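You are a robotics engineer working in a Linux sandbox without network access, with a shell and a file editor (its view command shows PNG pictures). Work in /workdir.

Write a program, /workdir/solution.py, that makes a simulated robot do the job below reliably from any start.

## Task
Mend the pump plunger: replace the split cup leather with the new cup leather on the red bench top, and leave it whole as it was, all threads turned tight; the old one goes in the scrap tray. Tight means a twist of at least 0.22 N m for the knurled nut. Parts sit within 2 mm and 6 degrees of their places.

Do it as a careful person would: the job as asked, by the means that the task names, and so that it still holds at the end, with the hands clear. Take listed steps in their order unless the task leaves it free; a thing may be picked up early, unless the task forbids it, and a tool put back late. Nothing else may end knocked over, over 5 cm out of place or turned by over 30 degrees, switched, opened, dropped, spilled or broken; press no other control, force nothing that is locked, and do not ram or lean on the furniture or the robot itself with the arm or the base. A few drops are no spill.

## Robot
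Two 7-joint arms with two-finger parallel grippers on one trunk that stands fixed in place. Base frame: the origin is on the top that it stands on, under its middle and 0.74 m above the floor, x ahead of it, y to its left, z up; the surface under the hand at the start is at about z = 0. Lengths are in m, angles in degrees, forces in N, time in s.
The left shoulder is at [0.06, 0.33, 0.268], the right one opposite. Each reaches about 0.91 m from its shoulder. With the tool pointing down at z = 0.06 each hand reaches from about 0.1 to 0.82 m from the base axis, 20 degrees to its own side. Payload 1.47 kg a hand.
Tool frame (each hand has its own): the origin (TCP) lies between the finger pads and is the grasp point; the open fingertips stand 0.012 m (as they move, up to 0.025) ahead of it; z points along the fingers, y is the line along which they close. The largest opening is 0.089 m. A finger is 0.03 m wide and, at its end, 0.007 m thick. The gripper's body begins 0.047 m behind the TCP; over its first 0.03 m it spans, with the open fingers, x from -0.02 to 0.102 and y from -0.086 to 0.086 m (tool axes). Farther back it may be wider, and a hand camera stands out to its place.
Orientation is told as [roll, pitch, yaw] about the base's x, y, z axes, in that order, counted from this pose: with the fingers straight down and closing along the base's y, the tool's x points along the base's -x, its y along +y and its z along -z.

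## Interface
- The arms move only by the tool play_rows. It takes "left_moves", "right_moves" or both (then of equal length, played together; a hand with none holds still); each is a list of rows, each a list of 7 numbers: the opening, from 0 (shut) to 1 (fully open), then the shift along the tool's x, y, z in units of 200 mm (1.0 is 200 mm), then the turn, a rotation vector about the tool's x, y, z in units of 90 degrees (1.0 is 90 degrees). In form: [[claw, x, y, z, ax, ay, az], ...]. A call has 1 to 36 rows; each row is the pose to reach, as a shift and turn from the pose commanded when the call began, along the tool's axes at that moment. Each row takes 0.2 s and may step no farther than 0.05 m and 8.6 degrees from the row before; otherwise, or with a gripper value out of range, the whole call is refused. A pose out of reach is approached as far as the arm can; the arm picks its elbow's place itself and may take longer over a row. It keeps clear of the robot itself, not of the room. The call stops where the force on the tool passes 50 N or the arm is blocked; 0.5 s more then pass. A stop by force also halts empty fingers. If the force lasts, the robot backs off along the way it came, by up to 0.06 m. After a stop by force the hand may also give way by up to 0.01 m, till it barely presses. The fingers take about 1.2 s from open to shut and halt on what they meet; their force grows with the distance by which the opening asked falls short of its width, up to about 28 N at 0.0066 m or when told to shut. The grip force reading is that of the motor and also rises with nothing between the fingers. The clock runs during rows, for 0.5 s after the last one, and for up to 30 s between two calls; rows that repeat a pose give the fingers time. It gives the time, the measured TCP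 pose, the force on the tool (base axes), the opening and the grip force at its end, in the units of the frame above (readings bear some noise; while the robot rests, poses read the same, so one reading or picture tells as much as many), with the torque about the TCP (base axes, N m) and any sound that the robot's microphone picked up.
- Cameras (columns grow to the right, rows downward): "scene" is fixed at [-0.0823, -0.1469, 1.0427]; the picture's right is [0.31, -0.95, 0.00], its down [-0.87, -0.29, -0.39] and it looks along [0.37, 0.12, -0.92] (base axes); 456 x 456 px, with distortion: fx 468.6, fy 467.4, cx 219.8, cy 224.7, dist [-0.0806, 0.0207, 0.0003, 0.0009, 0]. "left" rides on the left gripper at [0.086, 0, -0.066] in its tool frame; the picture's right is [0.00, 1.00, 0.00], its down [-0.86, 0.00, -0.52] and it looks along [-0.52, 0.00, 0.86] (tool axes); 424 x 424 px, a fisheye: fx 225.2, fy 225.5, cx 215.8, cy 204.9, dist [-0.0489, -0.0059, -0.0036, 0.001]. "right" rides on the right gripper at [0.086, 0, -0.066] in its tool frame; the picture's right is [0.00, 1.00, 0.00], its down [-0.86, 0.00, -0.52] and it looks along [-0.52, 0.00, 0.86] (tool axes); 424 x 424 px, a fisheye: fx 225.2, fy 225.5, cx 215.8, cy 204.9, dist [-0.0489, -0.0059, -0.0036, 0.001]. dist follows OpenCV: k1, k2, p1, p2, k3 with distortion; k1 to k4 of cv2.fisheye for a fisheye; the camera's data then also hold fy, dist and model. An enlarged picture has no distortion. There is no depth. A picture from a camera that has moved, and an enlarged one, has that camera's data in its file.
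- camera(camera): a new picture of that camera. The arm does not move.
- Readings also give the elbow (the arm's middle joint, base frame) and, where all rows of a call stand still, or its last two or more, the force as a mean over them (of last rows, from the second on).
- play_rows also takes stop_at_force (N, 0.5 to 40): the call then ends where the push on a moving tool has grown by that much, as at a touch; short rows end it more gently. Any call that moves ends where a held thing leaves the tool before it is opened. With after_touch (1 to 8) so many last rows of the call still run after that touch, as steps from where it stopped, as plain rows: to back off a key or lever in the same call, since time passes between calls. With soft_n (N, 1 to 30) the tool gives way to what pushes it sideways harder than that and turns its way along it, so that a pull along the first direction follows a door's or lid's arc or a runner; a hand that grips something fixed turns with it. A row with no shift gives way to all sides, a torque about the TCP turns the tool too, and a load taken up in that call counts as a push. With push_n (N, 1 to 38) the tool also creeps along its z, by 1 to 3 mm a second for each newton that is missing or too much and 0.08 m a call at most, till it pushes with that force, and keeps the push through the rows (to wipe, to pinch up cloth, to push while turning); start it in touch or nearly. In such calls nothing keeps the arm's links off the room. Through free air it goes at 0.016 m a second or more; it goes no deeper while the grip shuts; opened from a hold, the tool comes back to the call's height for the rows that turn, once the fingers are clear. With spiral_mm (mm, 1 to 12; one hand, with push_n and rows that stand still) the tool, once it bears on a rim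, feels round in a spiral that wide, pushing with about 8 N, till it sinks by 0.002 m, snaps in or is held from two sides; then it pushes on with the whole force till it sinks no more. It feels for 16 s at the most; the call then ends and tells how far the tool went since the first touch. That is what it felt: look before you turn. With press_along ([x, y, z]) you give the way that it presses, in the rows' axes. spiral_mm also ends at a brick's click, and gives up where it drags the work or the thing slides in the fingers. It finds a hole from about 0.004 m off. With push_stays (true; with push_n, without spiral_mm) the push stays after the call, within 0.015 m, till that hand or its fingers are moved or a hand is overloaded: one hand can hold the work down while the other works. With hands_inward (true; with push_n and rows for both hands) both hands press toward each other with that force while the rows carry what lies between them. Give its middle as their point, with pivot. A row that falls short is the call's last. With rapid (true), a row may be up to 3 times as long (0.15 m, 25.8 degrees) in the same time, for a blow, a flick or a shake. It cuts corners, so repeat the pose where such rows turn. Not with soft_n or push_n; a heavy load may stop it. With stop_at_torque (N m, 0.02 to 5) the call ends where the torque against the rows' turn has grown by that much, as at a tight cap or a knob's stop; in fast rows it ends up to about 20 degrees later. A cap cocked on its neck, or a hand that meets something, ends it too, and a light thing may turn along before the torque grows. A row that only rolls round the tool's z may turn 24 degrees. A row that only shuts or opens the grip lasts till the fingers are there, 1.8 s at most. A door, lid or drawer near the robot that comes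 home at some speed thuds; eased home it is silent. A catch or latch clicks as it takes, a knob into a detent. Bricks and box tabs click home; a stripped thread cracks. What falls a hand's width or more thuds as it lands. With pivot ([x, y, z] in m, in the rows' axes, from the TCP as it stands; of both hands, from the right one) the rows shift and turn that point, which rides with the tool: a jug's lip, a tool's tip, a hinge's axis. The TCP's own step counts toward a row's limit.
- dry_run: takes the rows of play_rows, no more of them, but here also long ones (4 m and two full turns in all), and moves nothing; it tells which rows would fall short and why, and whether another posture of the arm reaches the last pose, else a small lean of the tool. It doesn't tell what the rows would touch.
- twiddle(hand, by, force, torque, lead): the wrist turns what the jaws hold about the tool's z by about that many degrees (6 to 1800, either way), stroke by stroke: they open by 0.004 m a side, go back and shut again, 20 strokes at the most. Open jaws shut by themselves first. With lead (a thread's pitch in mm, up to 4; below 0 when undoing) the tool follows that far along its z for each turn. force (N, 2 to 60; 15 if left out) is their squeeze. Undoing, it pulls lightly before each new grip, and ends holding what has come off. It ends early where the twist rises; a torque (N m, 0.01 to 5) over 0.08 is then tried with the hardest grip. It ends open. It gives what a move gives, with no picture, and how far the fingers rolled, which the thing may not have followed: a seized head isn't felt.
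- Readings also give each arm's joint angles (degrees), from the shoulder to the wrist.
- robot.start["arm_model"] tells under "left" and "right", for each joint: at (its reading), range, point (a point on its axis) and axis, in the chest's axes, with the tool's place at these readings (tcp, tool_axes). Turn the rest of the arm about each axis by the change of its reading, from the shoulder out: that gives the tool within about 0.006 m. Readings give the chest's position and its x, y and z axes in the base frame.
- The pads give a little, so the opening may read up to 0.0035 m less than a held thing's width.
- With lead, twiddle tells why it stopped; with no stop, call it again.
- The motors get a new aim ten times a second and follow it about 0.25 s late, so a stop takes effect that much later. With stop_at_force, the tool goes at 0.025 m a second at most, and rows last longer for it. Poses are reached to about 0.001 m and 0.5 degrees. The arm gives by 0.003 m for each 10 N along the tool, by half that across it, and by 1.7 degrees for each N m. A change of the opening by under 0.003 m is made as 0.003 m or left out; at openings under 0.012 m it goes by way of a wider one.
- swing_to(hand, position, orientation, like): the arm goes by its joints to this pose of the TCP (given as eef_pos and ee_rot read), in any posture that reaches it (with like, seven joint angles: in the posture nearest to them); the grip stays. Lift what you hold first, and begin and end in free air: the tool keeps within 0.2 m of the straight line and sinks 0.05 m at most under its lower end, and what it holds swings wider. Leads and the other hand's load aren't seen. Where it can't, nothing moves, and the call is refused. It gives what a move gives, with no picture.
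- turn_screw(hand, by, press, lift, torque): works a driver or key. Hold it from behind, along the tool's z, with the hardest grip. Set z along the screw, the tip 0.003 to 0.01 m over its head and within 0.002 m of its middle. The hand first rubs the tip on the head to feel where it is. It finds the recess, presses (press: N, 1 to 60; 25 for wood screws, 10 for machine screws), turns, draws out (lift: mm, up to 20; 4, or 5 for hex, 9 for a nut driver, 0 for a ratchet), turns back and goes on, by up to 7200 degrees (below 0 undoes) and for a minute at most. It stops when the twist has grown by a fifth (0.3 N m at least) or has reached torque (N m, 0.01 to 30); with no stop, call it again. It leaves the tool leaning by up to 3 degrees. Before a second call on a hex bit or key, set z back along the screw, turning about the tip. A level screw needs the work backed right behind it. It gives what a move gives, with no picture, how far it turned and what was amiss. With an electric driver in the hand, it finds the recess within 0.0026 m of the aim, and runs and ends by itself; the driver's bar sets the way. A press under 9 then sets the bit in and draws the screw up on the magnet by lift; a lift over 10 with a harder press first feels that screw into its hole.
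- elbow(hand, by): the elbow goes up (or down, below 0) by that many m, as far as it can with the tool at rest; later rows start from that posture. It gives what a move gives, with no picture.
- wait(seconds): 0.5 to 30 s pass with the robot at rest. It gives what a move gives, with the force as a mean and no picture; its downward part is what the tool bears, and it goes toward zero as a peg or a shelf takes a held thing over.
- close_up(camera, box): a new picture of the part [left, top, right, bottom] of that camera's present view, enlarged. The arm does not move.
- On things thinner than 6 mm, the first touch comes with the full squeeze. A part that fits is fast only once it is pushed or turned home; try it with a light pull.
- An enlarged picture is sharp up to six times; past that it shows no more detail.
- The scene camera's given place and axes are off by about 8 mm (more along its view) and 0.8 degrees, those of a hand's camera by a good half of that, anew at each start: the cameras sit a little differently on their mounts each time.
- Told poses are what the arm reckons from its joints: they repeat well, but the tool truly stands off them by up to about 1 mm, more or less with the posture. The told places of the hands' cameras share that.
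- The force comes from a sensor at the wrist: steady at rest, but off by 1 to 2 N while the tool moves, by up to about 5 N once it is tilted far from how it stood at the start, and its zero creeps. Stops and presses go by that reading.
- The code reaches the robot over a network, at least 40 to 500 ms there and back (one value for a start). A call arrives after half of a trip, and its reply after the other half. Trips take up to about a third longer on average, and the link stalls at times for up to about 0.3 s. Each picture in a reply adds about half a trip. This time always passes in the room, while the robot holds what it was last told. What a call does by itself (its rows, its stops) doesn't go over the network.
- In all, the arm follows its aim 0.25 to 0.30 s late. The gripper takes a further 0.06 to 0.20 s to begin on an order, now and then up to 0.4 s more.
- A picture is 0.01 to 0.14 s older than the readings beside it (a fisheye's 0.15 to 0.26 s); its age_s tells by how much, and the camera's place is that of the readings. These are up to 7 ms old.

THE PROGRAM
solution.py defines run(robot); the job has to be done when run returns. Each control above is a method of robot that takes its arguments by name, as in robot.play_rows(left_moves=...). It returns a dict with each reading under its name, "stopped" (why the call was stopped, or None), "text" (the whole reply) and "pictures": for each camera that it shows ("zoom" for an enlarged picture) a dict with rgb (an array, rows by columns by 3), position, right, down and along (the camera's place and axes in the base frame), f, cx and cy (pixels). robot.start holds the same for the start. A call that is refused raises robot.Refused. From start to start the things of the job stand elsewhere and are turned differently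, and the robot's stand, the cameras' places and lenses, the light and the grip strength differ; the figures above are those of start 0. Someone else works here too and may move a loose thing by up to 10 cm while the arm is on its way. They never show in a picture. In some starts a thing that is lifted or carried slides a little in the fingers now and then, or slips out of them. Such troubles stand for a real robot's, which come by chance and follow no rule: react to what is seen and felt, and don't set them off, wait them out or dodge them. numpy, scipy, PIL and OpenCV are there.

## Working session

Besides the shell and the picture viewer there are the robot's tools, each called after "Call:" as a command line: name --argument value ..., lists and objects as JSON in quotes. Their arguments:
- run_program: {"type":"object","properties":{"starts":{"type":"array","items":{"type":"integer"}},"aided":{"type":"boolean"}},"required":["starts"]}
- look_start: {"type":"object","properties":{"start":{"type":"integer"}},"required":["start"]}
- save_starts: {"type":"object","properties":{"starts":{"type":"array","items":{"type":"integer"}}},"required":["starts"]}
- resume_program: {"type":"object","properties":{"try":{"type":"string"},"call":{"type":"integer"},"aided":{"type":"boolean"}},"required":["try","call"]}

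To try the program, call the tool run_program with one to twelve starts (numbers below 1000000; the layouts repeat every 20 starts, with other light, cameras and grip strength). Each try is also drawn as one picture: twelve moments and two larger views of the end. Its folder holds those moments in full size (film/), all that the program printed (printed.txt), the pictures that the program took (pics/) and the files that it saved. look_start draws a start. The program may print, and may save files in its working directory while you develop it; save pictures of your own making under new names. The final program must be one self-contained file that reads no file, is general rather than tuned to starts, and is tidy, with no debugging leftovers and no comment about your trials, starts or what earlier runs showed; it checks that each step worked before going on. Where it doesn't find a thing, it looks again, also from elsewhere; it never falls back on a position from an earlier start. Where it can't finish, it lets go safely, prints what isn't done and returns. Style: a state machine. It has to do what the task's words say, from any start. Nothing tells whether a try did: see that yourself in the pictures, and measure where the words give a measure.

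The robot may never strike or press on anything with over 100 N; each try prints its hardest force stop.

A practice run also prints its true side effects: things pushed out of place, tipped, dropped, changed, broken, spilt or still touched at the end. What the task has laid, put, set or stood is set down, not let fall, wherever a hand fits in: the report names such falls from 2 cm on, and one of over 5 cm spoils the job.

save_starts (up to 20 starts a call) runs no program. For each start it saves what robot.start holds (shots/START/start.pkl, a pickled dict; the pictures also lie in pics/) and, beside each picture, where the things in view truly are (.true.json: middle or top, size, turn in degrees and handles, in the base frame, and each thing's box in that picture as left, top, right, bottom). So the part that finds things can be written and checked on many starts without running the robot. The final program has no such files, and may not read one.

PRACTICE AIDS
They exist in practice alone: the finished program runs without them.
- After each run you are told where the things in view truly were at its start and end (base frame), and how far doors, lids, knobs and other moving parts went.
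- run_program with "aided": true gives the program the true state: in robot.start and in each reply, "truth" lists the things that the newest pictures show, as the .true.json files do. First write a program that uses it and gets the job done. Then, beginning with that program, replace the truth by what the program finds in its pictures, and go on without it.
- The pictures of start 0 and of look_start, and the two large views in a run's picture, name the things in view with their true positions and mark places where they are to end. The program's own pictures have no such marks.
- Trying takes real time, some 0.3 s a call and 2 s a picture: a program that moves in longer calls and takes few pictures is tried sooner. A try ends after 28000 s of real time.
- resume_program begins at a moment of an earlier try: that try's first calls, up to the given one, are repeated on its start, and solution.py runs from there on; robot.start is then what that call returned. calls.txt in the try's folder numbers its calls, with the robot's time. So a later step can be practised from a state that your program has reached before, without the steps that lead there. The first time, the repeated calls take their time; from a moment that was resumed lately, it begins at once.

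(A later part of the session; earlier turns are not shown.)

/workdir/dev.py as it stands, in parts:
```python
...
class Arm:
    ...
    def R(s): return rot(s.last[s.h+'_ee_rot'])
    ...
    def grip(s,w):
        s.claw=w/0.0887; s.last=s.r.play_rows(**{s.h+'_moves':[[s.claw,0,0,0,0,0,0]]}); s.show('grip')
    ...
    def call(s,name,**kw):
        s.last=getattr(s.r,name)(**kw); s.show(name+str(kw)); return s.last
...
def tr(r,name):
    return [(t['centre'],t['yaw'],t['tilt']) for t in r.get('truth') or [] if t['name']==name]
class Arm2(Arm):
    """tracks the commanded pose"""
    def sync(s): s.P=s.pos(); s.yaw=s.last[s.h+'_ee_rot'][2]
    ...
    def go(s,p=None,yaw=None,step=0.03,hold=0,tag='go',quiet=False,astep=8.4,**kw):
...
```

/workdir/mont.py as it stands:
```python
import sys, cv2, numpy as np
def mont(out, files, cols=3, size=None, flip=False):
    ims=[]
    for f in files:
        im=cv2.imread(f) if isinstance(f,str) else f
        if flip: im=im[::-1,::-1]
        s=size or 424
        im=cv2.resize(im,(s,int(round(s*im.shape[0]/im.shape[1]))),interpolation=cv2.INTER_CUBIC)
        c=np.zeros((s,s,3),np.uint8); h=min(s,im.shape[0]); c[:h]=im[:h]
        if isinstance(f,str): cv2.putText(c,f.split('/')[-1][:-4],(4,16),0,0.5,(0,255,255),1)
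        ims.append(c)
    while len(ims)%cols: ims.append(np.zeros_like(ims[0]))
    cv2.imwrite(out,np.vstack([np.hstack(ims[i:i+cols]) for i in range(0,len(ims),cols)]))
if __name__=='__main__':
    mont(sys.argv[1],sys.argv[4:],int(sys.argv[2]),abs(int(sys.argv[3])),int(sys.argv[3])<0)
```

View /workdir/tmp/b.png

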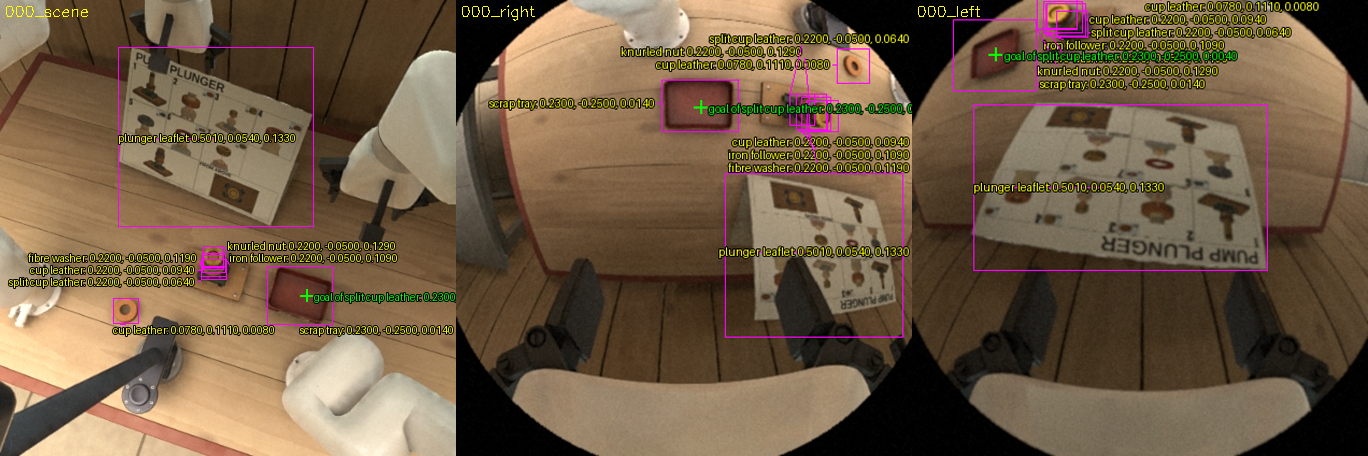

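View /workdir/tmp/a.png

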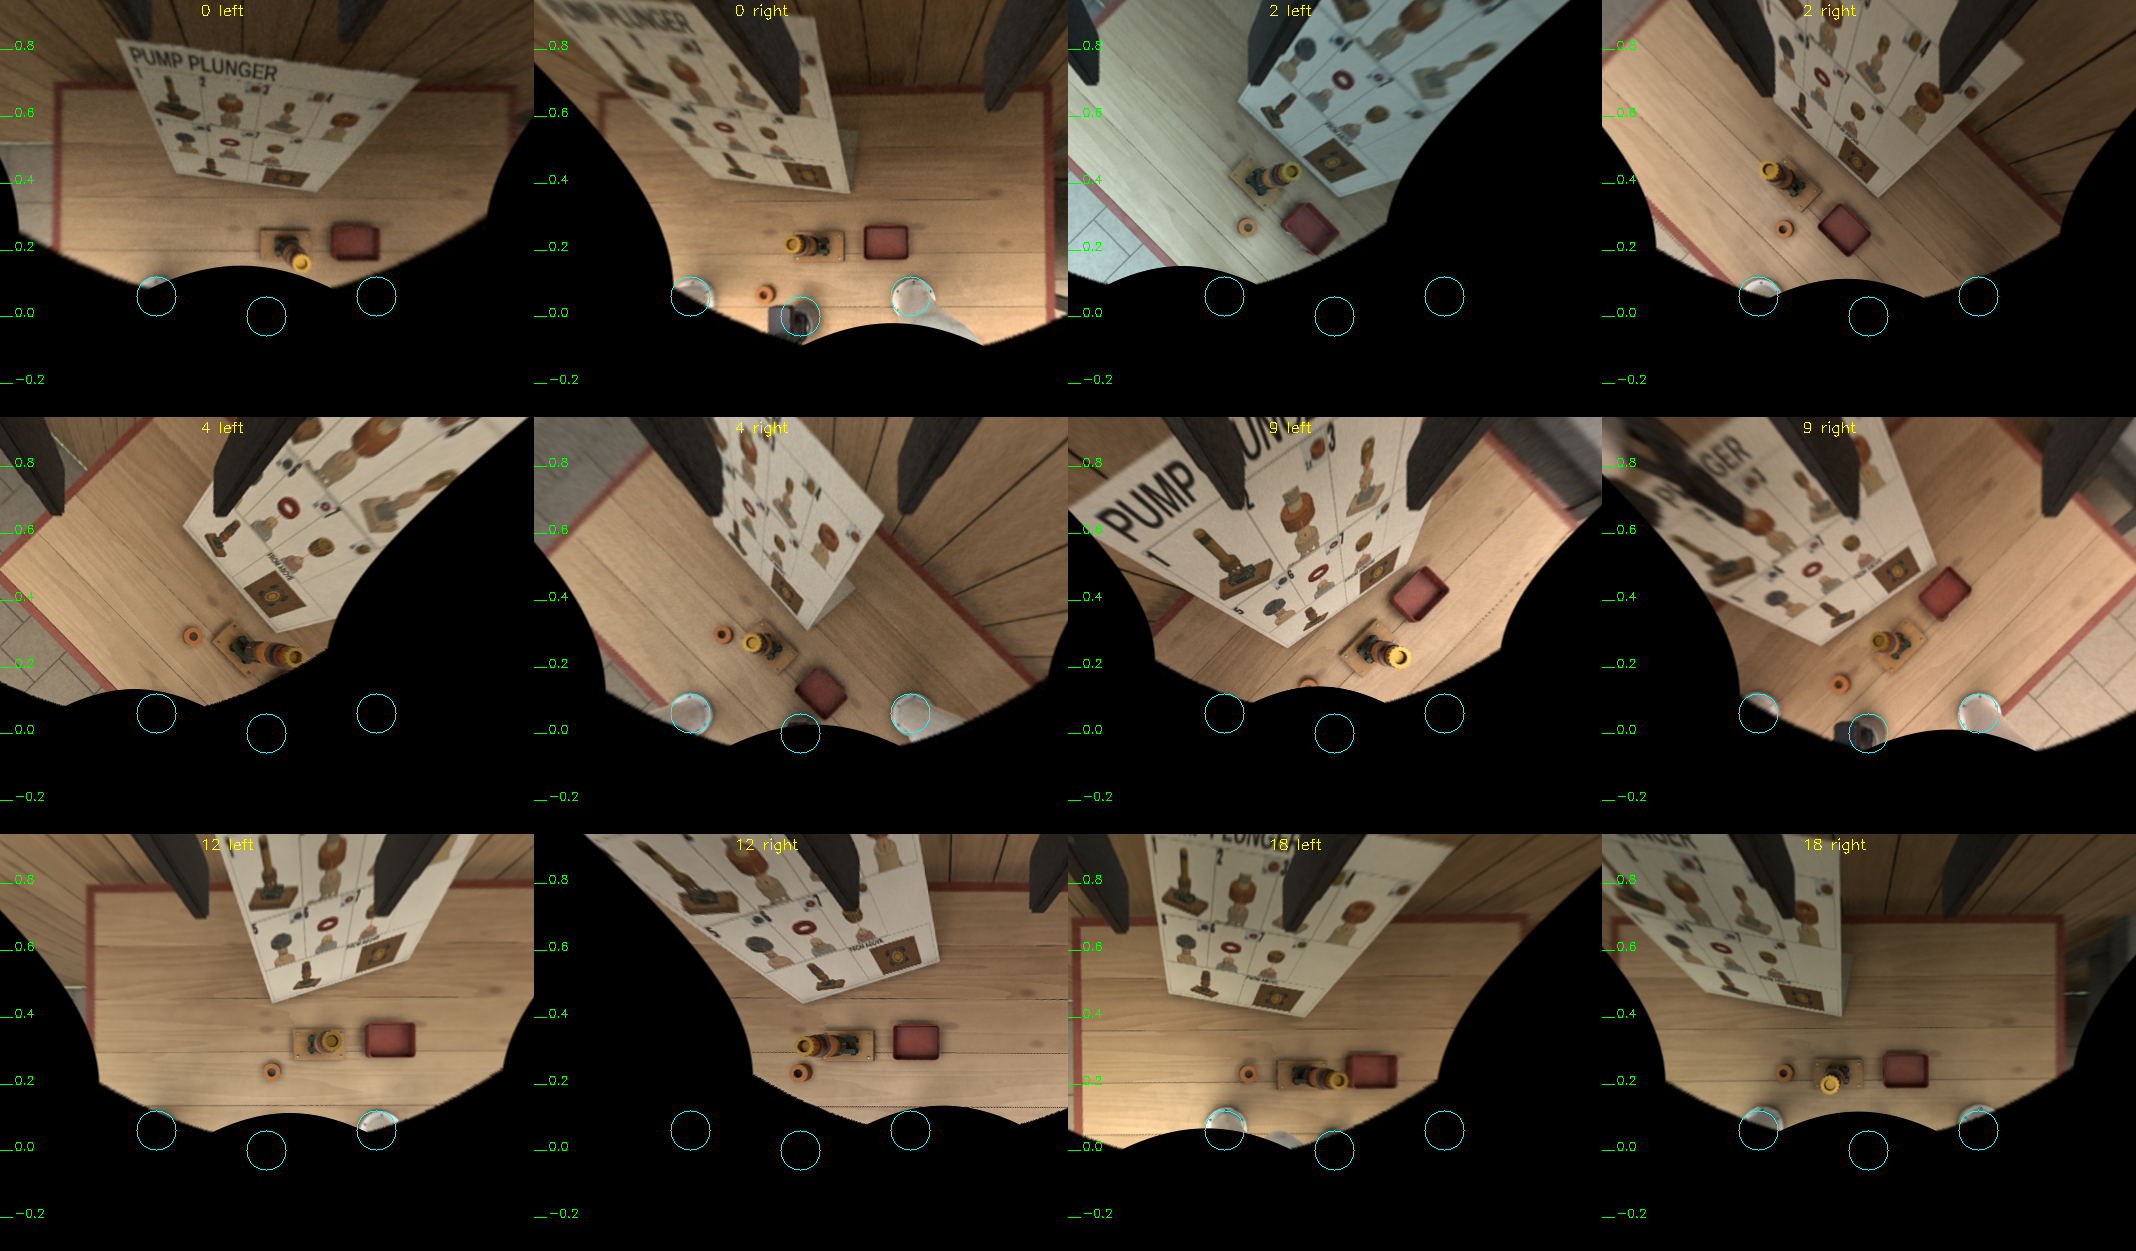

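```bash
cd /workdir; python mont.py tmp/b.png 6 -330 runs/007_start3/z_0{01,02,03,04,05,06,07,08,09,10,11,12,13,14,15,16,17,18}*.png; python - <<'E'
import json,glob
for s in range(20):
    T={}
    for c in ('scene','left','right'):
        for t in json.load(open(f'shots/{s}/pics/000_{c}.true.json'))['things']:
            n=t['name']
            if n=='cup leather' and t['centre'][2]>0.05: continue
            T[n]=t
    g=lambda n:(T[n]['centre'][:2],T[n]['yaw']) if n in T else None
    print(s,'nut',g('knurled nut'),'new',g('cup leather') and g('cup leather')[0],'tray',g('scrap tray'),'leaf',g('plunger leaflet'))
E
```

```text
0 nut ([0.22, -0.05], -90.0) new [0.078, 0.111] tray ([0.23, -0.25], -90.0) leaf ([0.501, 0.054], -97.0)
1 nut ([0.332, 0.163], -135.0) new [0.357, 0.334] tray ([0.198, 0.014], -135.0) leaf ([0.57, 0.079], -120.0)
2 nut ([0.403, 0.234], -135.0) new [0.271, 0.262] tray ([0.269, 0.085], -135.0) leaf ([0.575, 0.071], -133.0)
3 nut ([0.17, 0.0], -90.0) new [0.193, 0.142] tray ([0.18, -0.2], -90.0) leaf ([0.49, 0.012], -105.0)
4 nut ([0.262, 0.092], -135.0) new [0.298, 0.232] tray ([0.127, -0.057], -135.0) leaf ([0.53, 0.05], -139.0)
5 nut ([0.262, 0.092], -135.0) new [0.377, 0.213] tray ([0.127, -0.057], -135.0) leaf ([0.566, -0.018], -156.0)
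6 nut ([0.27, -0.1], -90.0) new [0.221, 0.094] tray ([0.28, -0.3], -90.0) leaf ([0.522, 0.047], -106.0)
7 nut ([0.22, 0.0], -90.0) new [0.112, 0.073] tray ([0.23, -0.2], -90.0) leaf ([0.512, 0.159], -90.0)
8 nut ([0.22, 0.05], -90.0) new [0.291, 0.157] tray ([0.23, -0.15], -90.0) leaf ([0.535, 0.123], -92.0)
9 nut ([0.262, -0.092], -45.0) new [0.149, 0.081] tray ([0.41, -0.226], -45.0) leaf ([0.462, 0.025], -55.0)
10 nut ([0.22, 0.05], -90.0) new [0.215, 0.216] tray ([0.23, -0.15], -90.0) leaf ([0.5, 0.087], -77.0)
11 nut ([0.22, 0.05], -90.0) new [0.173, 0.289] tray ([0.23, -0.15], -90.0) leaf ([0.51, 0.078], -104.0)
12 nut ([0.32, -0.15], -90.0) new [0.24, -0.012] tray ([0.33, -0.35], -90.0) leaf ([0.597, -0.185], -73.0)
13 nut ([0.22, 0.05], -90.0) new [0.208, 0.207] tray ([0.23, -0.15], -90.0) leaf ([0.541, 0.226], -80.0)
14 nut ([0.27, -0.1], -90.0) new [0.252, 0.153] tray ([0.28, -0.3], -90.0) leaf ([0.545, 0.023], -73.0)
15 nut ([0.27, -0.1], -90.0) new [0.222, 0.086] tray None leaf ([0.496, -0.123], -99.0)
16 nut ([0.262, 0.092], -135.0) new [0.203, 0.236] tray None leaf ([0.548, 0.005], -150.0)
17 nut ([0.22, -0.05], -90.0) new [0.312, -0.06] tray None leaf ([0.516, 0.01], -84.0)
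18 nut ([0.22, 0.1], -90.0) new [0.225, 0.262] tray ([0.23, -0.1], -90.0) leaf ([0.528, 0.278], -101.0)
19 nut ([0.332, 0.163], -135.0) new [0.471, 0.197] tray ([0.198, 0.014], -135.0) leaf ([0.58, 0.065], -139.0)
```

View /workdir/tmp/b.png

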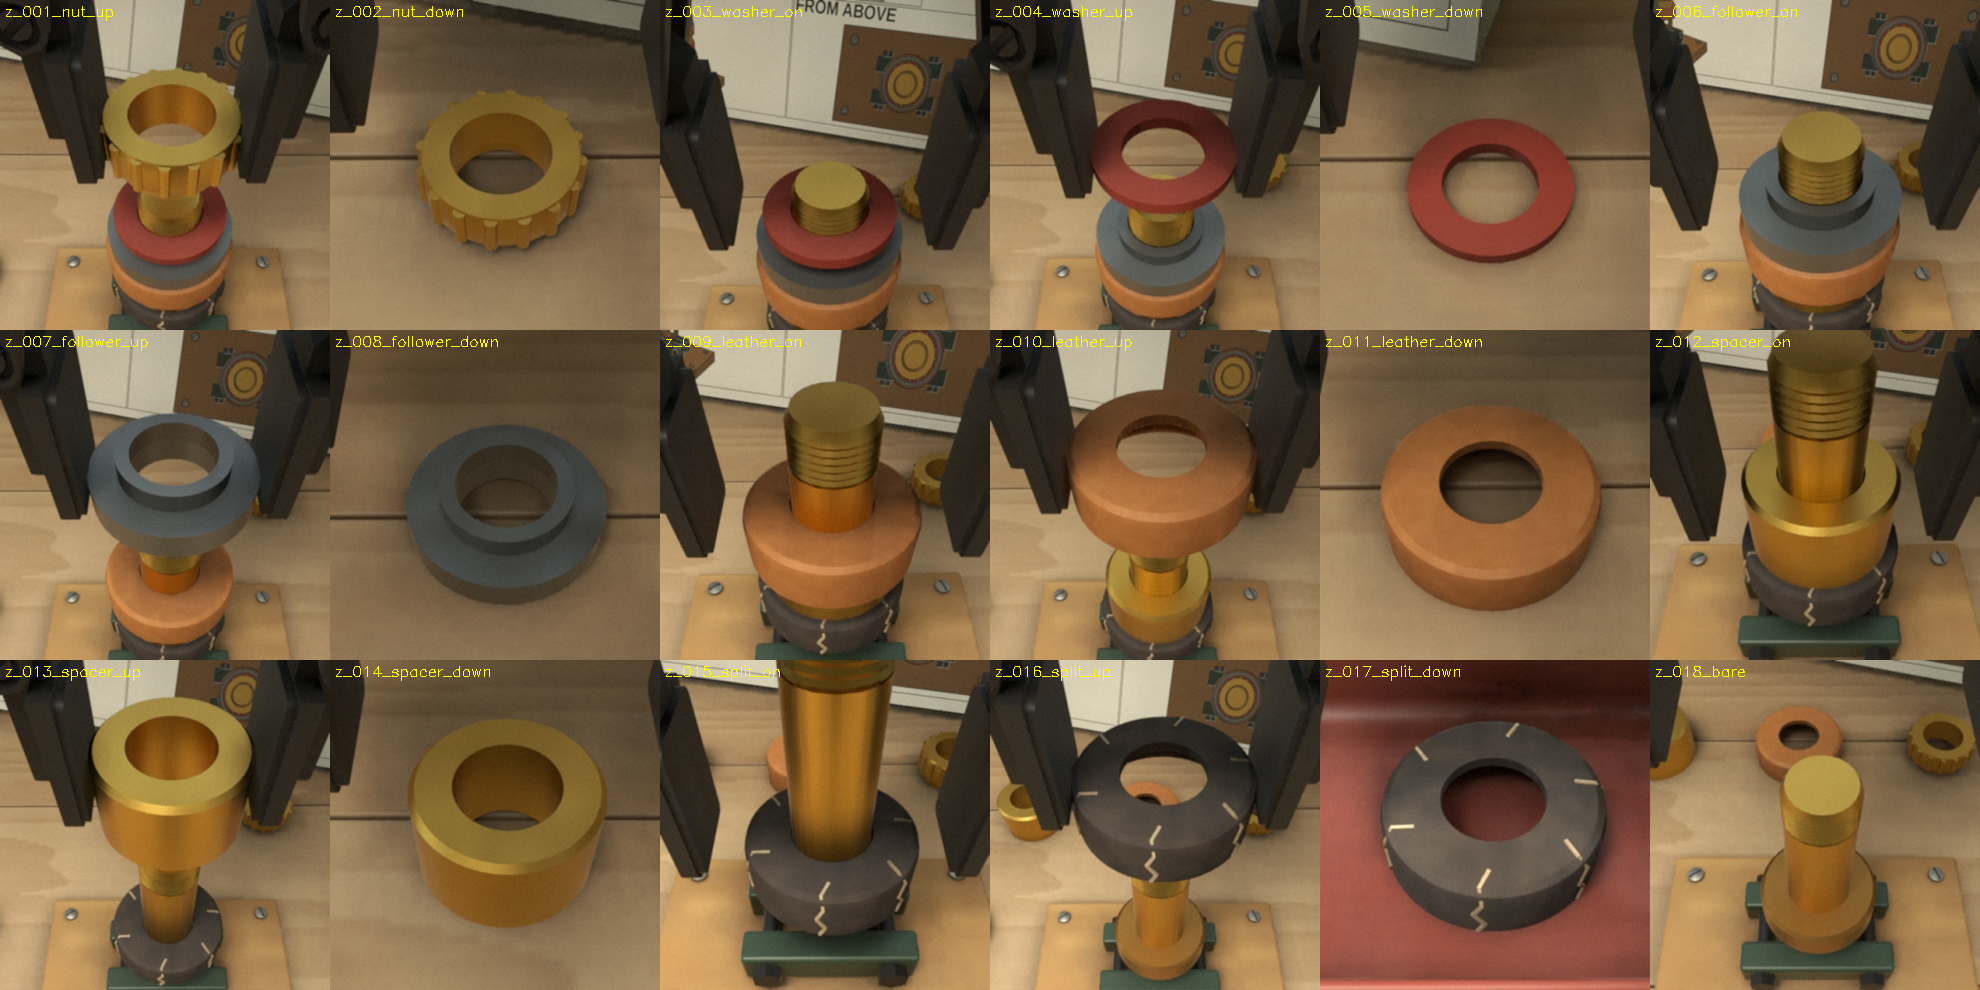

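```bash
cd /workdir; tail -n 12 runs/006_start3/printed.txt | cut -c1-260; sed -n 30,45p runs/006_start3/calls.txt | cut -c1-200; cat runs/006_start3/solution.py; python - <<'E'
import pickle,numpy as np
np.set_printoptions(precision=4,suppress=True)
d=pickle.load(open('shots/0/start.pkl','rb'))
print(d.keys())
for h in ('left','right'):
    m=d['arm_model'][h]
    print(h,{k:v for k,v in m.items() if k!='joints'})
    for j in m.get('joints',[]): print(j)
for s in range(20):
    d=pickle.load(open(f'shots/{s}/start.pkl','rb')); print(s,d['left_eef_pos'],d['right_eef_pos'])
E
```

```text
[([0.17, 0.0, 0.138], -31.0, 0)]
[183.7] rows: p[0.1699, 0.0002, 0.1564] r[0.0, -0.2, 49.7] F[0.1, 0.0, -1.0] M[0.0, 0.0, 0.0] gap 0.0392 gf 27.8 stop=None
[([0.17, 0.0, 0.138], -2.0, 0)]
[184.8] move: p[0.17, -0.0001, 0.1671] r[0.1, -0.2, 49.7] F[-0.1, 0.1, -0.9] M[-0.01, 0.0, 0.01] gap 0.0392 gf 27.6 stop=None
[([0.17, 0.0, 0.148], -2.0, 0)]
       T cup leather [0.193, 0.142, 0.008] -172.0 0
       T brass spacer [0.17, 0.0, 0.085] -90.0 0
       T cup leather [0.17, 0.0, 0.094] -90.0 0
       T iron follower [0.17, 0.0, 0.11] -90.0 0
       T fibre washer [0.17, 0.0, 0.119] -90.0 0
       T knurled nut [0.17, 0.0, 0.148] -2.0 0
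       T split cup leather [0.17, 0.0, 0.064] -90.0 0
30 172.3 s play_rows
31 174.2 s play_rows
32 176.1 s play_rows
33 178.0 s play_rows
34 179.9 s play_rows
35 181.8 s play_rows
36 183.7 s play_rows
37 184.8 s play_rows
38 184.9 s camera
39 185.1 s close_up
import sys; sys.path.insert(0,'/workdir')
from dev import *
def run(robot):
    c=np.array([0.17,0.0])
    A=Arm(robot,'right'); A.show('start')
    z=0.155
    A.move([*c,z],[0,0,-110]); A.move([*c,z],[0,0,-220]); A.move([*c,z],[0,0,-220])
    print(A.last['right_joint angles'])
    for stroke in range(3):
        A.grip(0); print(tr(A.last,'knurled nut'))
        def rows(dz,da,n):
            A.last=robot.play_rows(right_moves=[[0,0,0,-dz*i/n/0.2,0,0,-da*i/n/90] for i in range(1,n+1)]+[[0,0,0,-dz/0.2,0,0,-da/90]]*2); A.show('rows'); print(tr(A.last,'knurled nut'))
        rows(0.001,0,1)
        for k in range(9):
            rows(0.002*30/360,30,4)
        r=A.move(A.pos()+[0,0,0.01],stop_at_force=6); print(tr(A.last,'knurled nut'))
        if not r['stopped']: break
        A.grip(0.056); print(tr(A.last,'knurled nut'))
        z+=0.0015
        A.move([*c,z],[0,0,-110]); A.move([*c,z],[0,0,-220]); A.move([*c,z],[0,0,-220])
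    A.zoom([*c,0.14],name='nutoff',half=90)
dict_keys(['stopped', 'text', 'time', 'left_eef_pos', 'left_ee_rot', 'left_ft_force', 'left_moment', 'left_finger_gap', 'left_gripper_force', 'left_joint angles', 'left_elbow', 'right_eef_pos', 'right_ee_rot', 'right_ft_force', 'right_moment', 'right_finger_gap', 'right_gripper_force', 'right_joint angles', 'right_elbow', 'chest position', 'chest axes', 'pictures', 'arm_model'])
left {'at': [29.09, 0.86, 3.24, 84.31, -0.13, 94.83, -147.6], 'range': [[-175.0, 175.0], [-116.0, 118.0], [-175.0, 175.0], [-3.0, 181.0], [-175.0, 175.0], [-95.0, 178.0], [-175.0, 175.0]], 'point': [[0.06, 0.33, 0.0], [0.06, 0.33, 0.0], [0.0639, 0.3279, 0.293], [0.1082, 0.2998, 0.2922], [0.3911, 0.1209, 0.3983], [0.3911, 0.1209, 0.3983], [0.4554, 0.0803, 0.3013]], 'axis': [[0.0, 0.0, -1.0], [0.4862, 0.8739, 0.0], [-0.0132, 0.0073, -0.9999], [0.5347, 0.845, -0.0009], [-0.8421, 0.5328, -0.0842], [0.5346, 0.8451, 0.0015], [-0.0008, -0.0013, 1.0]], 'slides': [False, False, False, False, False, False, False], 'tcp': [0.4556, 0.0805, 0.1515], 'tool_axes': [[-1.0, -0.0014, -0.0008], [-0.0014, 1.0, 0.0013], [0.0008, 0.0013, -1.0]]}
right {'at': [60.06, -49.84, -20.91, 120.44, -16.81, 106.98, -138.81], 'range': [[-175.0, 175.0], [-116.0, 118.0], [-175.0, 175.0], [-3.0, 181.0], [-175.0, 175.0], [-95.0, 178.0], [-175.0, 175.0]], 'point': [[0.06, -0.33, 0.0], [0.06, -0.33, 0.0], [-0.0518, -0.524, 0.189], [-0.0197, -0.506, 0.2265], [0.225, -0.3202, 0.3965], [0.225, -0.3202, 0.3965], [0.2822, -0.2707, 0.2993]], 'axis': [[0.0, 0.0, 1.0], [-0.8666, 0.4991, 0.0], [-0.3814, -0.6622, 0.6449], [-0.6946, 0.6657, 0.2727], [0.7191, 0.6321, 0.2888], [-0.6592, 0.7519, -0.0043], [0.0002, -0.0055, -1.0]], 'slides': [False, False, False, False, False, False, False], 'tcp': [0.2822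, -0.2715, 0.1495], 'tool_axes': [[-1.0, -0.0009, -0.0002], [-0.0009, 1.0, -0.0055], [0.0002, -0.0055, -1.0]]}
0 [0.4556, 0.0805, 0.4194] [0.2822, -0.2715, 0.4174]
1 [0.3815, 0.4421, 0.3317] [0.385, 0.0733, 0.3715]
2 [0.4184, 0.459, 0.3366] [0.3862, 0.0678, 0.3514]
3 [0.3602, 0.1543, 0.3198] [0.3378, -0.1982, 0.3974]
4 [0.3898, 0.3963, 0.3138] [0.3175, -0.0416, 0.3921]
5 [0.3097, 0.2395, 0.3986] [0.3856, -0.068, 0.3372]
6 [0.4612, 0.0435, 0.3433] [0.3287, -0.327, 0.387]
7 [0.3828, 0.085, 0.4155] [0.3448, -0.1854, 0.3987]
8 [0.3353, 0.2035, 0.3526] [0.3835, -0.0798, 0.3919]
9 [0.3885, 0.0485, 0.2919] [0.3066, -0.2438, 0.3928]
10 [0.3895, 0.2502, 0.4005] [0.3822, -0.0867, 0.3327]
11 [0.4103, 0.375, 0.3187] [0.4616, -0.0353, 0.3611]
12 [0.386, -0.0671, 0.3525] [0.4086, -0.4257, 0.3495]
13 [0.3471, 0.1803, 0.415] [0.3755, -0.1117, 0.3251]
14 [0.4946, -0.0005, 0.318] [0.3447, -0.309, 0.3541]
15 [0.3183, 0.0333, 0.3731] [0.4084, -0.49, 0.4055]
16 [0.3864, 0.3683, 0.3159] [0.3919, -0.0082, 0.4138]
17 [0.4629, 0.0106, 0.3264] [0.4264, -0.4451, 0.3939]
18 [0.3555, 0.3864, 0.3878] [0.39, 0.0325, 0.3586]
19 [0.3485, 0.3053, 0.38] [0.3916, 0.0026, 0.4019]
```

```bash
cd /workdir; cat > solution.py <<'E'
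import sys; sys.path.insert(0,'/workdir')
from dev import *
def run(robot):
    A=Arm2(robot,'right'); A.sync(); A.Rc=A.R(); A.claw=0
    c=np.array([0.17,0.0])
    def T(): print('      ',tr(A.last,'knurled nut'))
    A.go([*c,0.160],50,hold=2); T()
    A.go([*c,0.150],stop_at_force=3,step=0.001); T()
    A.go(hold=3); T()
    for k in range(10):
        A.go(A.P-[0,0,0.002*30/360],A.yaw-30,hold=2); T()
    for s in range(8):
        A.grip(0.056); T()
        A.go(yaw=A.yaw+240,astep=23,hold=1); A.grip(0); T()
        r=A.go(A.P-[0,0,0.002*240/360],A.yaw-240,stop_at_torque=0.1,hold=2); T()
        if r['stopped']: break
    for k in range(12):
        r=A.go(yaw=A.yaw-2,hold=3); T()
        if abs(r['right_moment'][2])>0.4: break
    A.grip(0.056); A.go(A.P+[0,0,0.05]); T()
    A.call('elbow',hand='right',by=0.3); print(A.last['right_joint angles'],A.last['right_elbow'])
E
```

```text
(no output)
```

Call:
resume_program --try "006_start3" --call 39 --aided true

```text
start 3: the program ran to its end; ended at 303 s after 48 calls; force stops 0; side effects: none; picture: runs/013_start3/film.png
truly, at the start (base frame, m): cup leather middle [0.193, 0.142, 0.008], turned -172.0 degrees; brass spacer middle [0.17, 0.0, 0.085], turned -90.0 degrees; cup leather middle [0.17, 0.0, 0.094], turned -90.0 degrees; iron follower middle [0.17, 0.0, 0.109], turned -90.0 degrees; fibre washer middle [0.17, 0.0, 0.119], turned -90.0 degrees; knurled nut middle [0.17, 0.0, 0.129], turned -90.0 degrees; split cup leather middle [0.17, 0.0, 0.064], turned -90.0 degrees; plunger scrap top [0.18, -0.2, 0.004], turned -90.0 degrees; plunger leaflet middle [0.49, 0.012, 0.133], turned -105.0 degrees; scrap tray middle [0.18, -0.2, 0.014], turned -90.0 degrees
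truly, at the end (base frame, m): cup leather middle [0.193, 0.142, 0.008], turned -172.0 degrees; brass spacer middle [0.17, 0.0, 0.085], turned -91.0 degrees; cup leather middle [0.17, 0.0, 0.094], turned -91.0 degrees; iron follower middle [0.17, 0.0, 0.109], turned -91.0 degrees; fibre washer middle [0.17, 0.0, 0.119], turned -92.0 degrees; knurled nut middle [0.17, 0.0, 0.129], turned -5.0 degrees; split cup leather middle [0.17, 0.0, 0.064], turned -90.0 degrees; plunger scrap top [0.18, -0.2, 0.004], turned -90.0 degrees; scrap tray middle [0.18, -0.2, 0.014], turned -90.0 degrees; plunger leaflet middle [0.49, 0.012, 0.133], turned -105.0 degrees
.7] F[0.6, 1.5, -0.1] M[-0.04, 0.01, 0.11] gap 0.0392 gf 26.7 stop=None
       [([0.17, 0.0, 0.129], 3.0, 0)]
[283.8] go: p[0.17, 0.0001, 0.1477] r[-0.1, -0.1, 172.7] F[0.2, -1.1, 1.1] M[-0.14, 0.04, 0.08] gap 0.0392 gf 26.8 stop=None
       [([0.17, 0.0, 0.129], 1.0, 0)]
[285.3] go: p[0.1697, 0.0001, 0.1477] r[-0.1, -0.1, 170.7] F[-1.3, -0.3, 0.3] M[0.05, 0.0, 0.08] gap 0.0389 gf 26.8 stop=None
       [([0.17, 0.0, 0.129], 0.0, 0)]
[286.8] go: p[0.1701, 0.0001, 0.1478] r[-0.1, -0.1, 168.6] F[0.1, -0.7, 0.5] M[0.03, 0.03, 0.07] gap 0.0389 gf 26.3 stop=None
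       [([0.17, 0.0, 0.129], 0.0, 0)]
[288.3] go: p[0.1702, 0.0001, 0.1478] r[-0.1, -0.1, 166.6] F[0.1, -1.0, 0.5] M[0.07, 0.0, 0.05] gap 0.0383 gf 25.5 stop=None
       [([0.17, 0.0, 0.129], 0.0, 0)]
[289.8] go: p[0.1701, 0.0001, 0.1478] r[-0.1, -0.1, 164.5] F[0.0, 0.7, -0.1] M[0.03, 0.05, 0.03] gap 0.038 gf 24.4 stop=None
       [([0.17, 0.0, 0.129], 0.0, 0)]
[291.3] go: p[0.17, 0.0001, 0.1478] r[-0.1, -0.2, 162.2] F[0.0, -0.2, 0.0] M[0.03, 0.03, -0.04] gap 0.0376 gf 23.1 stop=None
       [([0.17, 0.0, 0.129], 0.0, 0)]
[293.4] go: p[0.1701, 0.0001, 0.1479] r[-0.1, -0.2, 160.1] F[0.1, -0.5, 0.0] M[0.07, 0.01, -0.08] gap 0.0373 gf 27.2 stop=None
       [([0.17, 0.0, 0.129], 0.0, 0)]
[294.9] go: p[0.1701, 0.0001, 0.1479] r[-0.1, -0.2, 158.5] F[0.4, -0.5, 0.0] M[0.12, 0.03, 0.04] gap 0.0367 gf 26.2 stop=None
       [([0.17, 0.0, 0.129], 0.0, 0)]
[296.4] go: p[0.1701, 0.0001, 0.1479] r[-0.1, -0.2, 156.6] F[0.2, -0.4, 0.1] M[0.0, 0.02, 0.11] gap 0.0367 gf 26.3 stop=None
       [([0.17, 0.0, 0.129], -2.0, 0)]
[297.9] go: p[0.1701, 0.0001, 0.1479] r[-0.1, -0.2, 154.7] F[0.3, -0.3, -0.1] M[0.07, 0.05, 0.12] gap 0.0367 gf 26.6 stop=None
       [([0.17, 0.0, 0.129], -3.0, 0)]
[299.4] go: p[0.1701, 0.0001, 0.1479] r[-0.1, -0.2, 152.8] F[0.4, -0.4, -0.1] M[0.09, 0.02, 0.16] gap 0.0367 gf 25.8 stop=None
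       [([0.17, 0.0, 0.129], -5.0, 0)]
[300.7] grip: p[0.1701, 0.0001, 0.1478] r[-0.1, -0.2, 152.2] F[0.2, -0.4, 0.0] M[0.06, 0.04, 0.01] gap 0.056 gf 0.1 stop=None
[301.8] go: p[0.1697, -0.0004, 0.1983] r[-0.2, -0.2, 152.2] F[0.0, -0.5, 0.1] M[0.07, 0.01, 0.01] gap 0.056 gf 0.0 stop=None
       [([0.17, 0.0, 0.129], -5.0, 0)]
[302.8] elbow{'hand': 'right', 'by': 0.3}: p[0.1697, -0.0003, 0.1978] r[-0.1, -0.2, 152.2] F[0.0, -0.4, 0.0] M[0.07, 0.01, 0.0] gap 0.056 gf 0.1 stop=None
     > right hand out of reach, approached as far as the arm can: row 1
[64.6, -22.1, 6.5, 143.8, 3.0, 58.1, 96.8] [0.0282, -0.3828, 0.559]
```

```bash
cd /workdir; cut -c1-200 runs/013_start3/printed.txt | paste - - | cut -c1-250 | head -50
```

```text
[186.5] go: p[0.1696, 0.0, 0.1604] r[0.0, -0.2, 50.2] F[0.0, 0.1, -0.9] M[-0.02, 0.01, 0.0] gap 0.0392 gf 27.6 stop=None	       [([0.17, 0.0, 0.141], -1.0, 0)]
[188.4] go: p[0.1701, -0.0001, 0.1559] r[0.0, -0.2, 50.2] F[0.2, 0.0, 0.1] M[-0.04, 0.01, -0.01] gap 0.0392 gf 27.7 stop=stopped in row 6 (right hand): the force on the tool changed by as much as was 	       [([0.17, 0.0, 0.137], -1.0, 0)]
[189.9] go: p[0.1701, -0.0001, 0.1559] r[0.0, -0.2, 50.2] F[0.1, 0.1, 0.1] M[-0.04, 0.02, 0.0] gap 0.0392 gf 28.0 stop=None	       [([0.17, 0.0, 0.137], -1.0, 0)]
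[191.8] go: p[0.1701, -0.0001, 0.1557] r[0.0, -0.2, 20.4] F[0.0, -0.1, 0.0] M[0.01, -0.01, -0.01] gap 0.0392 gf 27.7 stop=None	       [([0.17, 0.0, 0.137], -31.0, 0)]
[193.7] go: p[0.1702, -0.0001, 0.1555] r[0.0, 0.2, -9.7] F[0.0, -0.1, -0.2] M[-0.01, 0.01, -0.02] gap 0.0392 gf 28.0 stop=None	       [([0.17, 0.0, 0.137], -61.0, 0)]
[195.6] go: p[0.1702, -0.0001, 0.1554] r[0.0, 0.2, -39.7] F[-0.1, -0.3, -0.1] M[0.0, -0.01, -0.02] gap 0.0392 gf 28.0 stop=None	       [([0.17, 0.0, 0.136], -91.0, 0)]
[197.5] go: p[0.1701, -0.0, 0.1555] r[0.0, 0.2, -69.4] F[-0.1, -0.2, 0.0] M[0.01, -0.01, 0.01] gap 0.0392 gf 27.7 stop=None	       [([0.17, 0.0, 0.136], -121.0, 0)]
[199.4] go: p[0.1701, -0.0, 0.1553] r[0.0, 0.2, -99.9] F[0.1, -0.2, 0.0] M[0.01, -0.01, 0.01] gap 0.0392 gf 27.7 stop=None	       [([0.17, 0.0, 0.136], -151.0, 0)]
[201.3] go: p[0.1701, -0.0, 0.1552] r[0.0, 0.2, -129.7] F[-0.4, 0.1, 0.0] M[0.0, -0.01, -0.01] gap 0.0392 gf 27.9 stop=None	       [([0.17, 0.0, 0.136], 179.0, 0)]
[203.2] go: p[0.1701, 0.0001, 0.155] r[0.0, 0.1, -159.8] F[-0.4, 0.0, -0.2] M[0.0, -0.01, 0.03] gap 0.0392 gf 28.0 stop=None	       [([0.17, 0.0, 0.136], 149.0, 0)]
[205.2] go: p[0.1702, 0.0001, 0.1547] r[0.0, 0.0, 170.3] F[-0.2, -0.2, 0.0] M[0.0, -0.07, -0.01] gap 0.0392 gf 27.8 stop=None	       [([0.17, 0.0, 0.136], 119.0, 0)]
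[207.1] go: p[0.1702, -0.0, 0.1545] r[-0.1, 0.0, 140.5] F[-0.2, 0.0, -0.3] M[-0.01, 0.0, -0.01] gap 0.0392 gf 28.1 stop=None	       [([0.17, 0.0, 0.135], 89.0, 0)]
[209.0] go: p[0.1702, -0.0, 0.1543] r[0.0, 0.0, 110.4] F[-0.1, -0.2, -0.2] M[0.01, 0.01, 0.01] gap 0.0392 gf 28.3 stop=None	       [([0.17, 0.0, 0.135], 59.0, 0)]
[210.3] grip: p[0.1702, -0.0, 0.1543] r[0.0, 0.0, 110.4] F[0.1, -0.2, -0.2] M[0.01, 0.03, 0.0] gap 0.0563 gf 0.1 stop=None	       [([0.17, 0.0, 0.135], 59.0, 0)]
[213.4] go: p[0.1701, 0.0001, 0.1541] r[0.1, -0.1, -9.8] F[-0.2, -0.2, -0.1] M[0.02, -0.02, 0.0] gap 0.0563 gf 0.1 stop=None	[214.9] grip: p[0.1701, 0.0001, 0.1542] r[0.0, -0.1, -9.9] F[-0.3, -0.6, 0.1] M[0.0, 0.02, 0.02] gap 0.0364 gf 27.4 stop=None
       [([0.17, 0.0, 0.135], 58.0, 0)]	[221.8] go: p[0.1701, 0.0, 0.1525] r[-0.1, -0.1, 110.4] F[0.1, -0.4, -0.1] M[0.05, 0.01, -0.01] gap 0.0364 gf 27.8 stop=None
       [([0.17, 0.0, 0.134], 178.0, 0)]	[223.1] grip: p[0.1701, -0.0001, 0.1525] r[-0.1, -0.1, 110.4] F[0.0, -0.2, -0.2] M[0.03, 0.0, 0.01] gap 0.056 gf 0.1 stop=None
       [([0.17, 0.0, 0.134], 178.0, 0)]	[226.2] go: p[0.17, -0.0001, 0.1527] r[0.0, 0.0, -9.6] F[0.0, -0.3, -0.3] M[0.04, 0.0, 0.01] gap 0.056 gf 0.0 stop=None
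[228.0] grip: p[0.17, 0.0, 0.1527] r[0.0, 0.0, -9.7] F[-0.1, -0.4, 0.0] M[0.04, 0.0, 0.0] gap 0.0392 gf 27.2 stop=None	       [([0.17, 0.0, 0.134], 178.0, 0)]
[236.5] go: p[0.1703, 0.0, 0.1515] r[0.1, 0.0, 110.1] F[-0.3, -0.1, 0.0] M[0.02, 0.0, 0.0] gap 0.0392 gf 27.4 stop=None	       [([0.17, 0.0, 0.133], -62.0, 0)]
[237.8] grip: p[0.1703, 0.0, 0.1514] r[0.1, 0.0, 110.1] F[-0.1, -0.2, -0.1] M[0.02, -0.01, 0.01] gap 0.0563 gf 0.0 stop=None	       [([0.17, 0.0, 0.133], -62.0, 0)]
[240.9] go: p[0.1705, -0.0002, 0.1513] r[0.0, 0.1, -9.7] F[0.1, -0.3, 0.0] M[0.04, 0.01, 0.0] gap 0.0563 gf 0.0 stop=None	[243.0] grip: p[0.1706, 0.0, 0.1514] r[0.0, 0.1, -9.8] F[0.0, -0.2, 0.2] M[0.03, 0.02, 0.01] gap 0.0392 gf 27.3 stop=None
       [([0.17, 0.0, 0.133], -62.0, 0)]	[252.7] go: p[0.17, 0.0004, 0.15] r[0.0, 0.0, 110.2] F[0.2, -0.1, -0.1] M[0.03, 0.01, -0.03] gap 0.0392 gf 27.0 stop=None
       [([0.17, 0.0, 0.131], 58.0, 0)]	[254.0] grip: p[0.17, 0.0003, 0.1499] r[0.0, 0.0, 110.2] F[0.0, -0.4, -0.2] M[0.05, 0.0, 0.01] gap 0.0563 gf 0.0 stop=None
       [([0.17, 0.0, 0.131], 58.0, 0)]	[257.1] go: p[0.1699, 0.0003, 0.1502] r[0.2, 0.0, -9.8] F[0.1, -0.4, -0.2] M[0.05, 0.02, 0.0] gap 0.0563 gf 0.0 stop=None
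[258.6] grip: p[0.1699, 0.0001, 0.1501] r[0.1, 0.0, -9.8] F[0.0, -0.4, 0.0] M[0.03, 0.02, 0.01] gap 0.0364 gf 27.8 stop=None	       [([0.17, 0.0, 0.131], 58.0, 0)]
[266.7] go: p[0.1702, -0.0001, 0.1489] r[0.1, 0.0, 110.2] F[0.5, 0.6, -0.2] M[-0.15, 0.09, -0.03] gap 0.0364 gf 28.0 stop=None	       [([0.17, 0.0, 0.13], 178.0, 0)]
[268.4] grip: p[0.1702, -0.0001, 0.1489] r[0.1, 0.0, 110.2] F[0.2, -0.3, -0.1] M[0.05, 0.03, 0.0] gap 0.056 gf 0.1 stop=None	       [([0.17, 0.0, 0.13], 178.0, 0)]
[271.5] go: p[0.1703, 0.0002, 0.1487] r[0.1, -0.1, -9.8] F[0.0, -0.4, -0.2] M[0.06, 0.01, 0.01] gap 0.056 gf 0.1 stop=None	[273.6] grip: p[0.1703, 0.0001, 0.1486] r[0.0, -0.1, -9.9] F[0.0, -0.5, 0.2] M[0.08, -0.01, 0.0] gap 0.0392 gf 27.5 stop=None
       [([0.17, 0.0, 0.13], 178.0, 0)]	[280.8] go: p[0.17, 0.0001, 0.1478] r[0.0, -0.1, 176.2] F[-0.4, -0.6, 0.3] M[0.13, 0.05, -0.05] gap 0.0392 gf 26.9 stop=stopped in row 22 (right hand): the torque grew by the amount asked; the command
       [([0.17, 0.0, 0.129], 4.0, 0)]	[282.3] go: p[0.17, 0.0001, 0.1478] r[-0.1, -0.1, 174.7] F[0.6, 1.5, -0.1] M[-0.04, 0.01, 0.11] gap 0.0392 gf 26.7 stop=None
       [([0.17, 0.0, 0.129], 3.0, 0)]	[283.8] go: p[0.17, 0.0001, 0.1477] r[-0.1, -0.1, 172.7] F[0.2, -1.1, 1.1] M[-0.14, 0.04, 0.08] gap 0.0392 gf 26.8 stop=None
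       [([0.17, 0.0, 0.129], 1.0, 0)]	[285.3] go: p[0.1697, 0.0001, 0.1477] r[-0.1, -0.1, 170.7] F[-1.3, -0.3, 0.3] M[0.05, 0.0, 0.08] gap 0.0389 gf 26.8 stop=None
       [([0.17, 0.0, 0.129], 0.0, 0)]	[286.8] go: p[0.1701, 0.0001, 0.1478] r[-0.1, -0.1, 168.6] F[0.1, -0.7, 0.5] M[0.03, 0.03, 0.07] gap 0.0389 gf 26.3 stop=None
       [([0.17, 0.0, 0.129], 0.0, 0)]	[288.3] go: p[0.1702, 0.0001, 0.1478] r[-0.1, -0.1, 166.6] F[0.1, -1.0, 0.5] M[0.07, 0.0, 0.05] gap 0.0383 gf 25.5 stop=None
       [([0.17, 0.0, 0.129], 0.0, 0)]	[289.8] go: p[0.1701, 0.0001, 0.1478] r[-0.1, -0.1, 164.5] F[0.0, 0.7, -0.1] M[0.03, 0.05, 0.03] gap 0.038 gf 24.4 stop=None
       [([0.17, 0.0, 0.129], 0.0, 0)]	[291.3] go: p[0.17, 0.0001, 0.1478] r[-0.1, -0.2, 162.2] F[0.0, -0.2, 0.0] M[0.03, 0.03, -0.04] gap 0.0376 gf 23.1 stop=None
       [([0.17, 0.0, 0.129], 0.0, 0)]	[293.4] go: p[0.1701, 0.0001, 0.1479] r[-0.1, -0.2, 160.1] F[0.1, -0.5, 0.0] M[0.07, 0.01, -0.08] gap 0.0373 gf 27.2 stop=None
       [([0.17, 0.0, 0.129], 0.0, 0)]	[294.9] go: p[0.1701, 0.0001, 0.1479] r[-0.1, -0.2, 158.5] F[0.4, -0.5, 0.0] M[0.12, 0.03, 0.04] gap 0.0367 gf 26.2 stop=None
       [([0.17, 0.0, 0.129], 0.0, 0)]	[296.4] go: p[0.1701, 0.0001, 0.1479] r[-0.1, -0.2, 156.6] F[0.2, -0.4, 0.1] M[0.0, 0.02, 0.11] gap 0.0367 gf 26.3 stop=None
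       [([0.17, 0.0, 0.129], -2.0, 0)]	[297.9] go: p[0.1701, 0.0001, 0.1479] r[-0.1, -0.2, 154.7] F[0.3, -0.3, -0.1] M[0.07, 0.05, 0.12] gap 0.0367 gf 26.6 stop=None
       [([0.17, 0.0, 0.129], -3.0, 0)]	[299.4] go: p[0.1701, 0.0001, 0.1479] r[-0.1, -0.2, 152.8] F[0.4, -0.4, -0.1] M[0.09, 0.02, 0.16] gap 0.0367 gf 25.8 stop=None
       [([0.17, 0.0, 0.129], -5.0, 0)]	[300.7] grip: p[0.1701, 0.0001, 0.1478] r[-0.1, -0.2, 152.2] F[0.2, -0.4, 0.0] M[0.06, 0.04, 0.01] gap 0.056 gf 0.1 stop=None
[301.8] go: p[0.1697, -0.0004, 0.1983] r[-0.2, -0.2, 152.2] F[0.0, -0.5, 0.1] M[0.07, 0.01, 0.01] gap 0.056 gf 0.0 stop=None	       [([0.17, 0.0, 0.129], -5.0, 0)]
[302.8] elbow{'hand': 'right', 'by': 0.3}: p[0.1697, -0.0003, 0.1978] r[-0.1, -0.2, 152.2] F[0.0, -0.4, 0.0] M[0.07, 0.01, 0.0] gap 0.056 gf 0.1 stop=None	     > right hand out of reach, approached as far as the arm can: row 1
[64.6, -22.1, 6.5, 143.8, 3.0, 58.1, 96.8] [0.0282, -0.3828, 0.559]	
```

```bash
cd /workdir; tail -n 8 runs/013_start3/calls.txt; cat > solution.py <<'E'
import sys; sys.path.insert(0,'/workdir')
from dev import *
def run(robot):
    A=Arm2(robot,'right'); A.sync(); A.Rc=A.R(); A.claw=0; A.show=lambda t:None
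    c=np.array([0.17,0.0])
    def T(): l=A.last; print(l['right_ee_rot'][2],'Mz',l['right_moment'][2],'gap',l['right_finger_gap'],'F',l['right_ft_force'],tr(A.last,'knurled nut')[0][1],[x for x in l['text'].split('\n') if 'heard' in x],l['stopped'])
    for k in range(36):
        r=A.go(yaw=A.yaw-2,hold=3); T()
        if abs(r['right_moment'][2])>1.2: break
    A.grip(0.056); T(); A.go(A.P+[0,0,0.05]); T()
E
```

```text
80 293.4 s play_rows
81 294.9 s play_rows
82 296.4 s play_rows
83 297.9 s play_rows
84 299.4 s play_rows
85 300.7 s play_rows
86 301.8 s play_rows
87 302.8 s elbow
```

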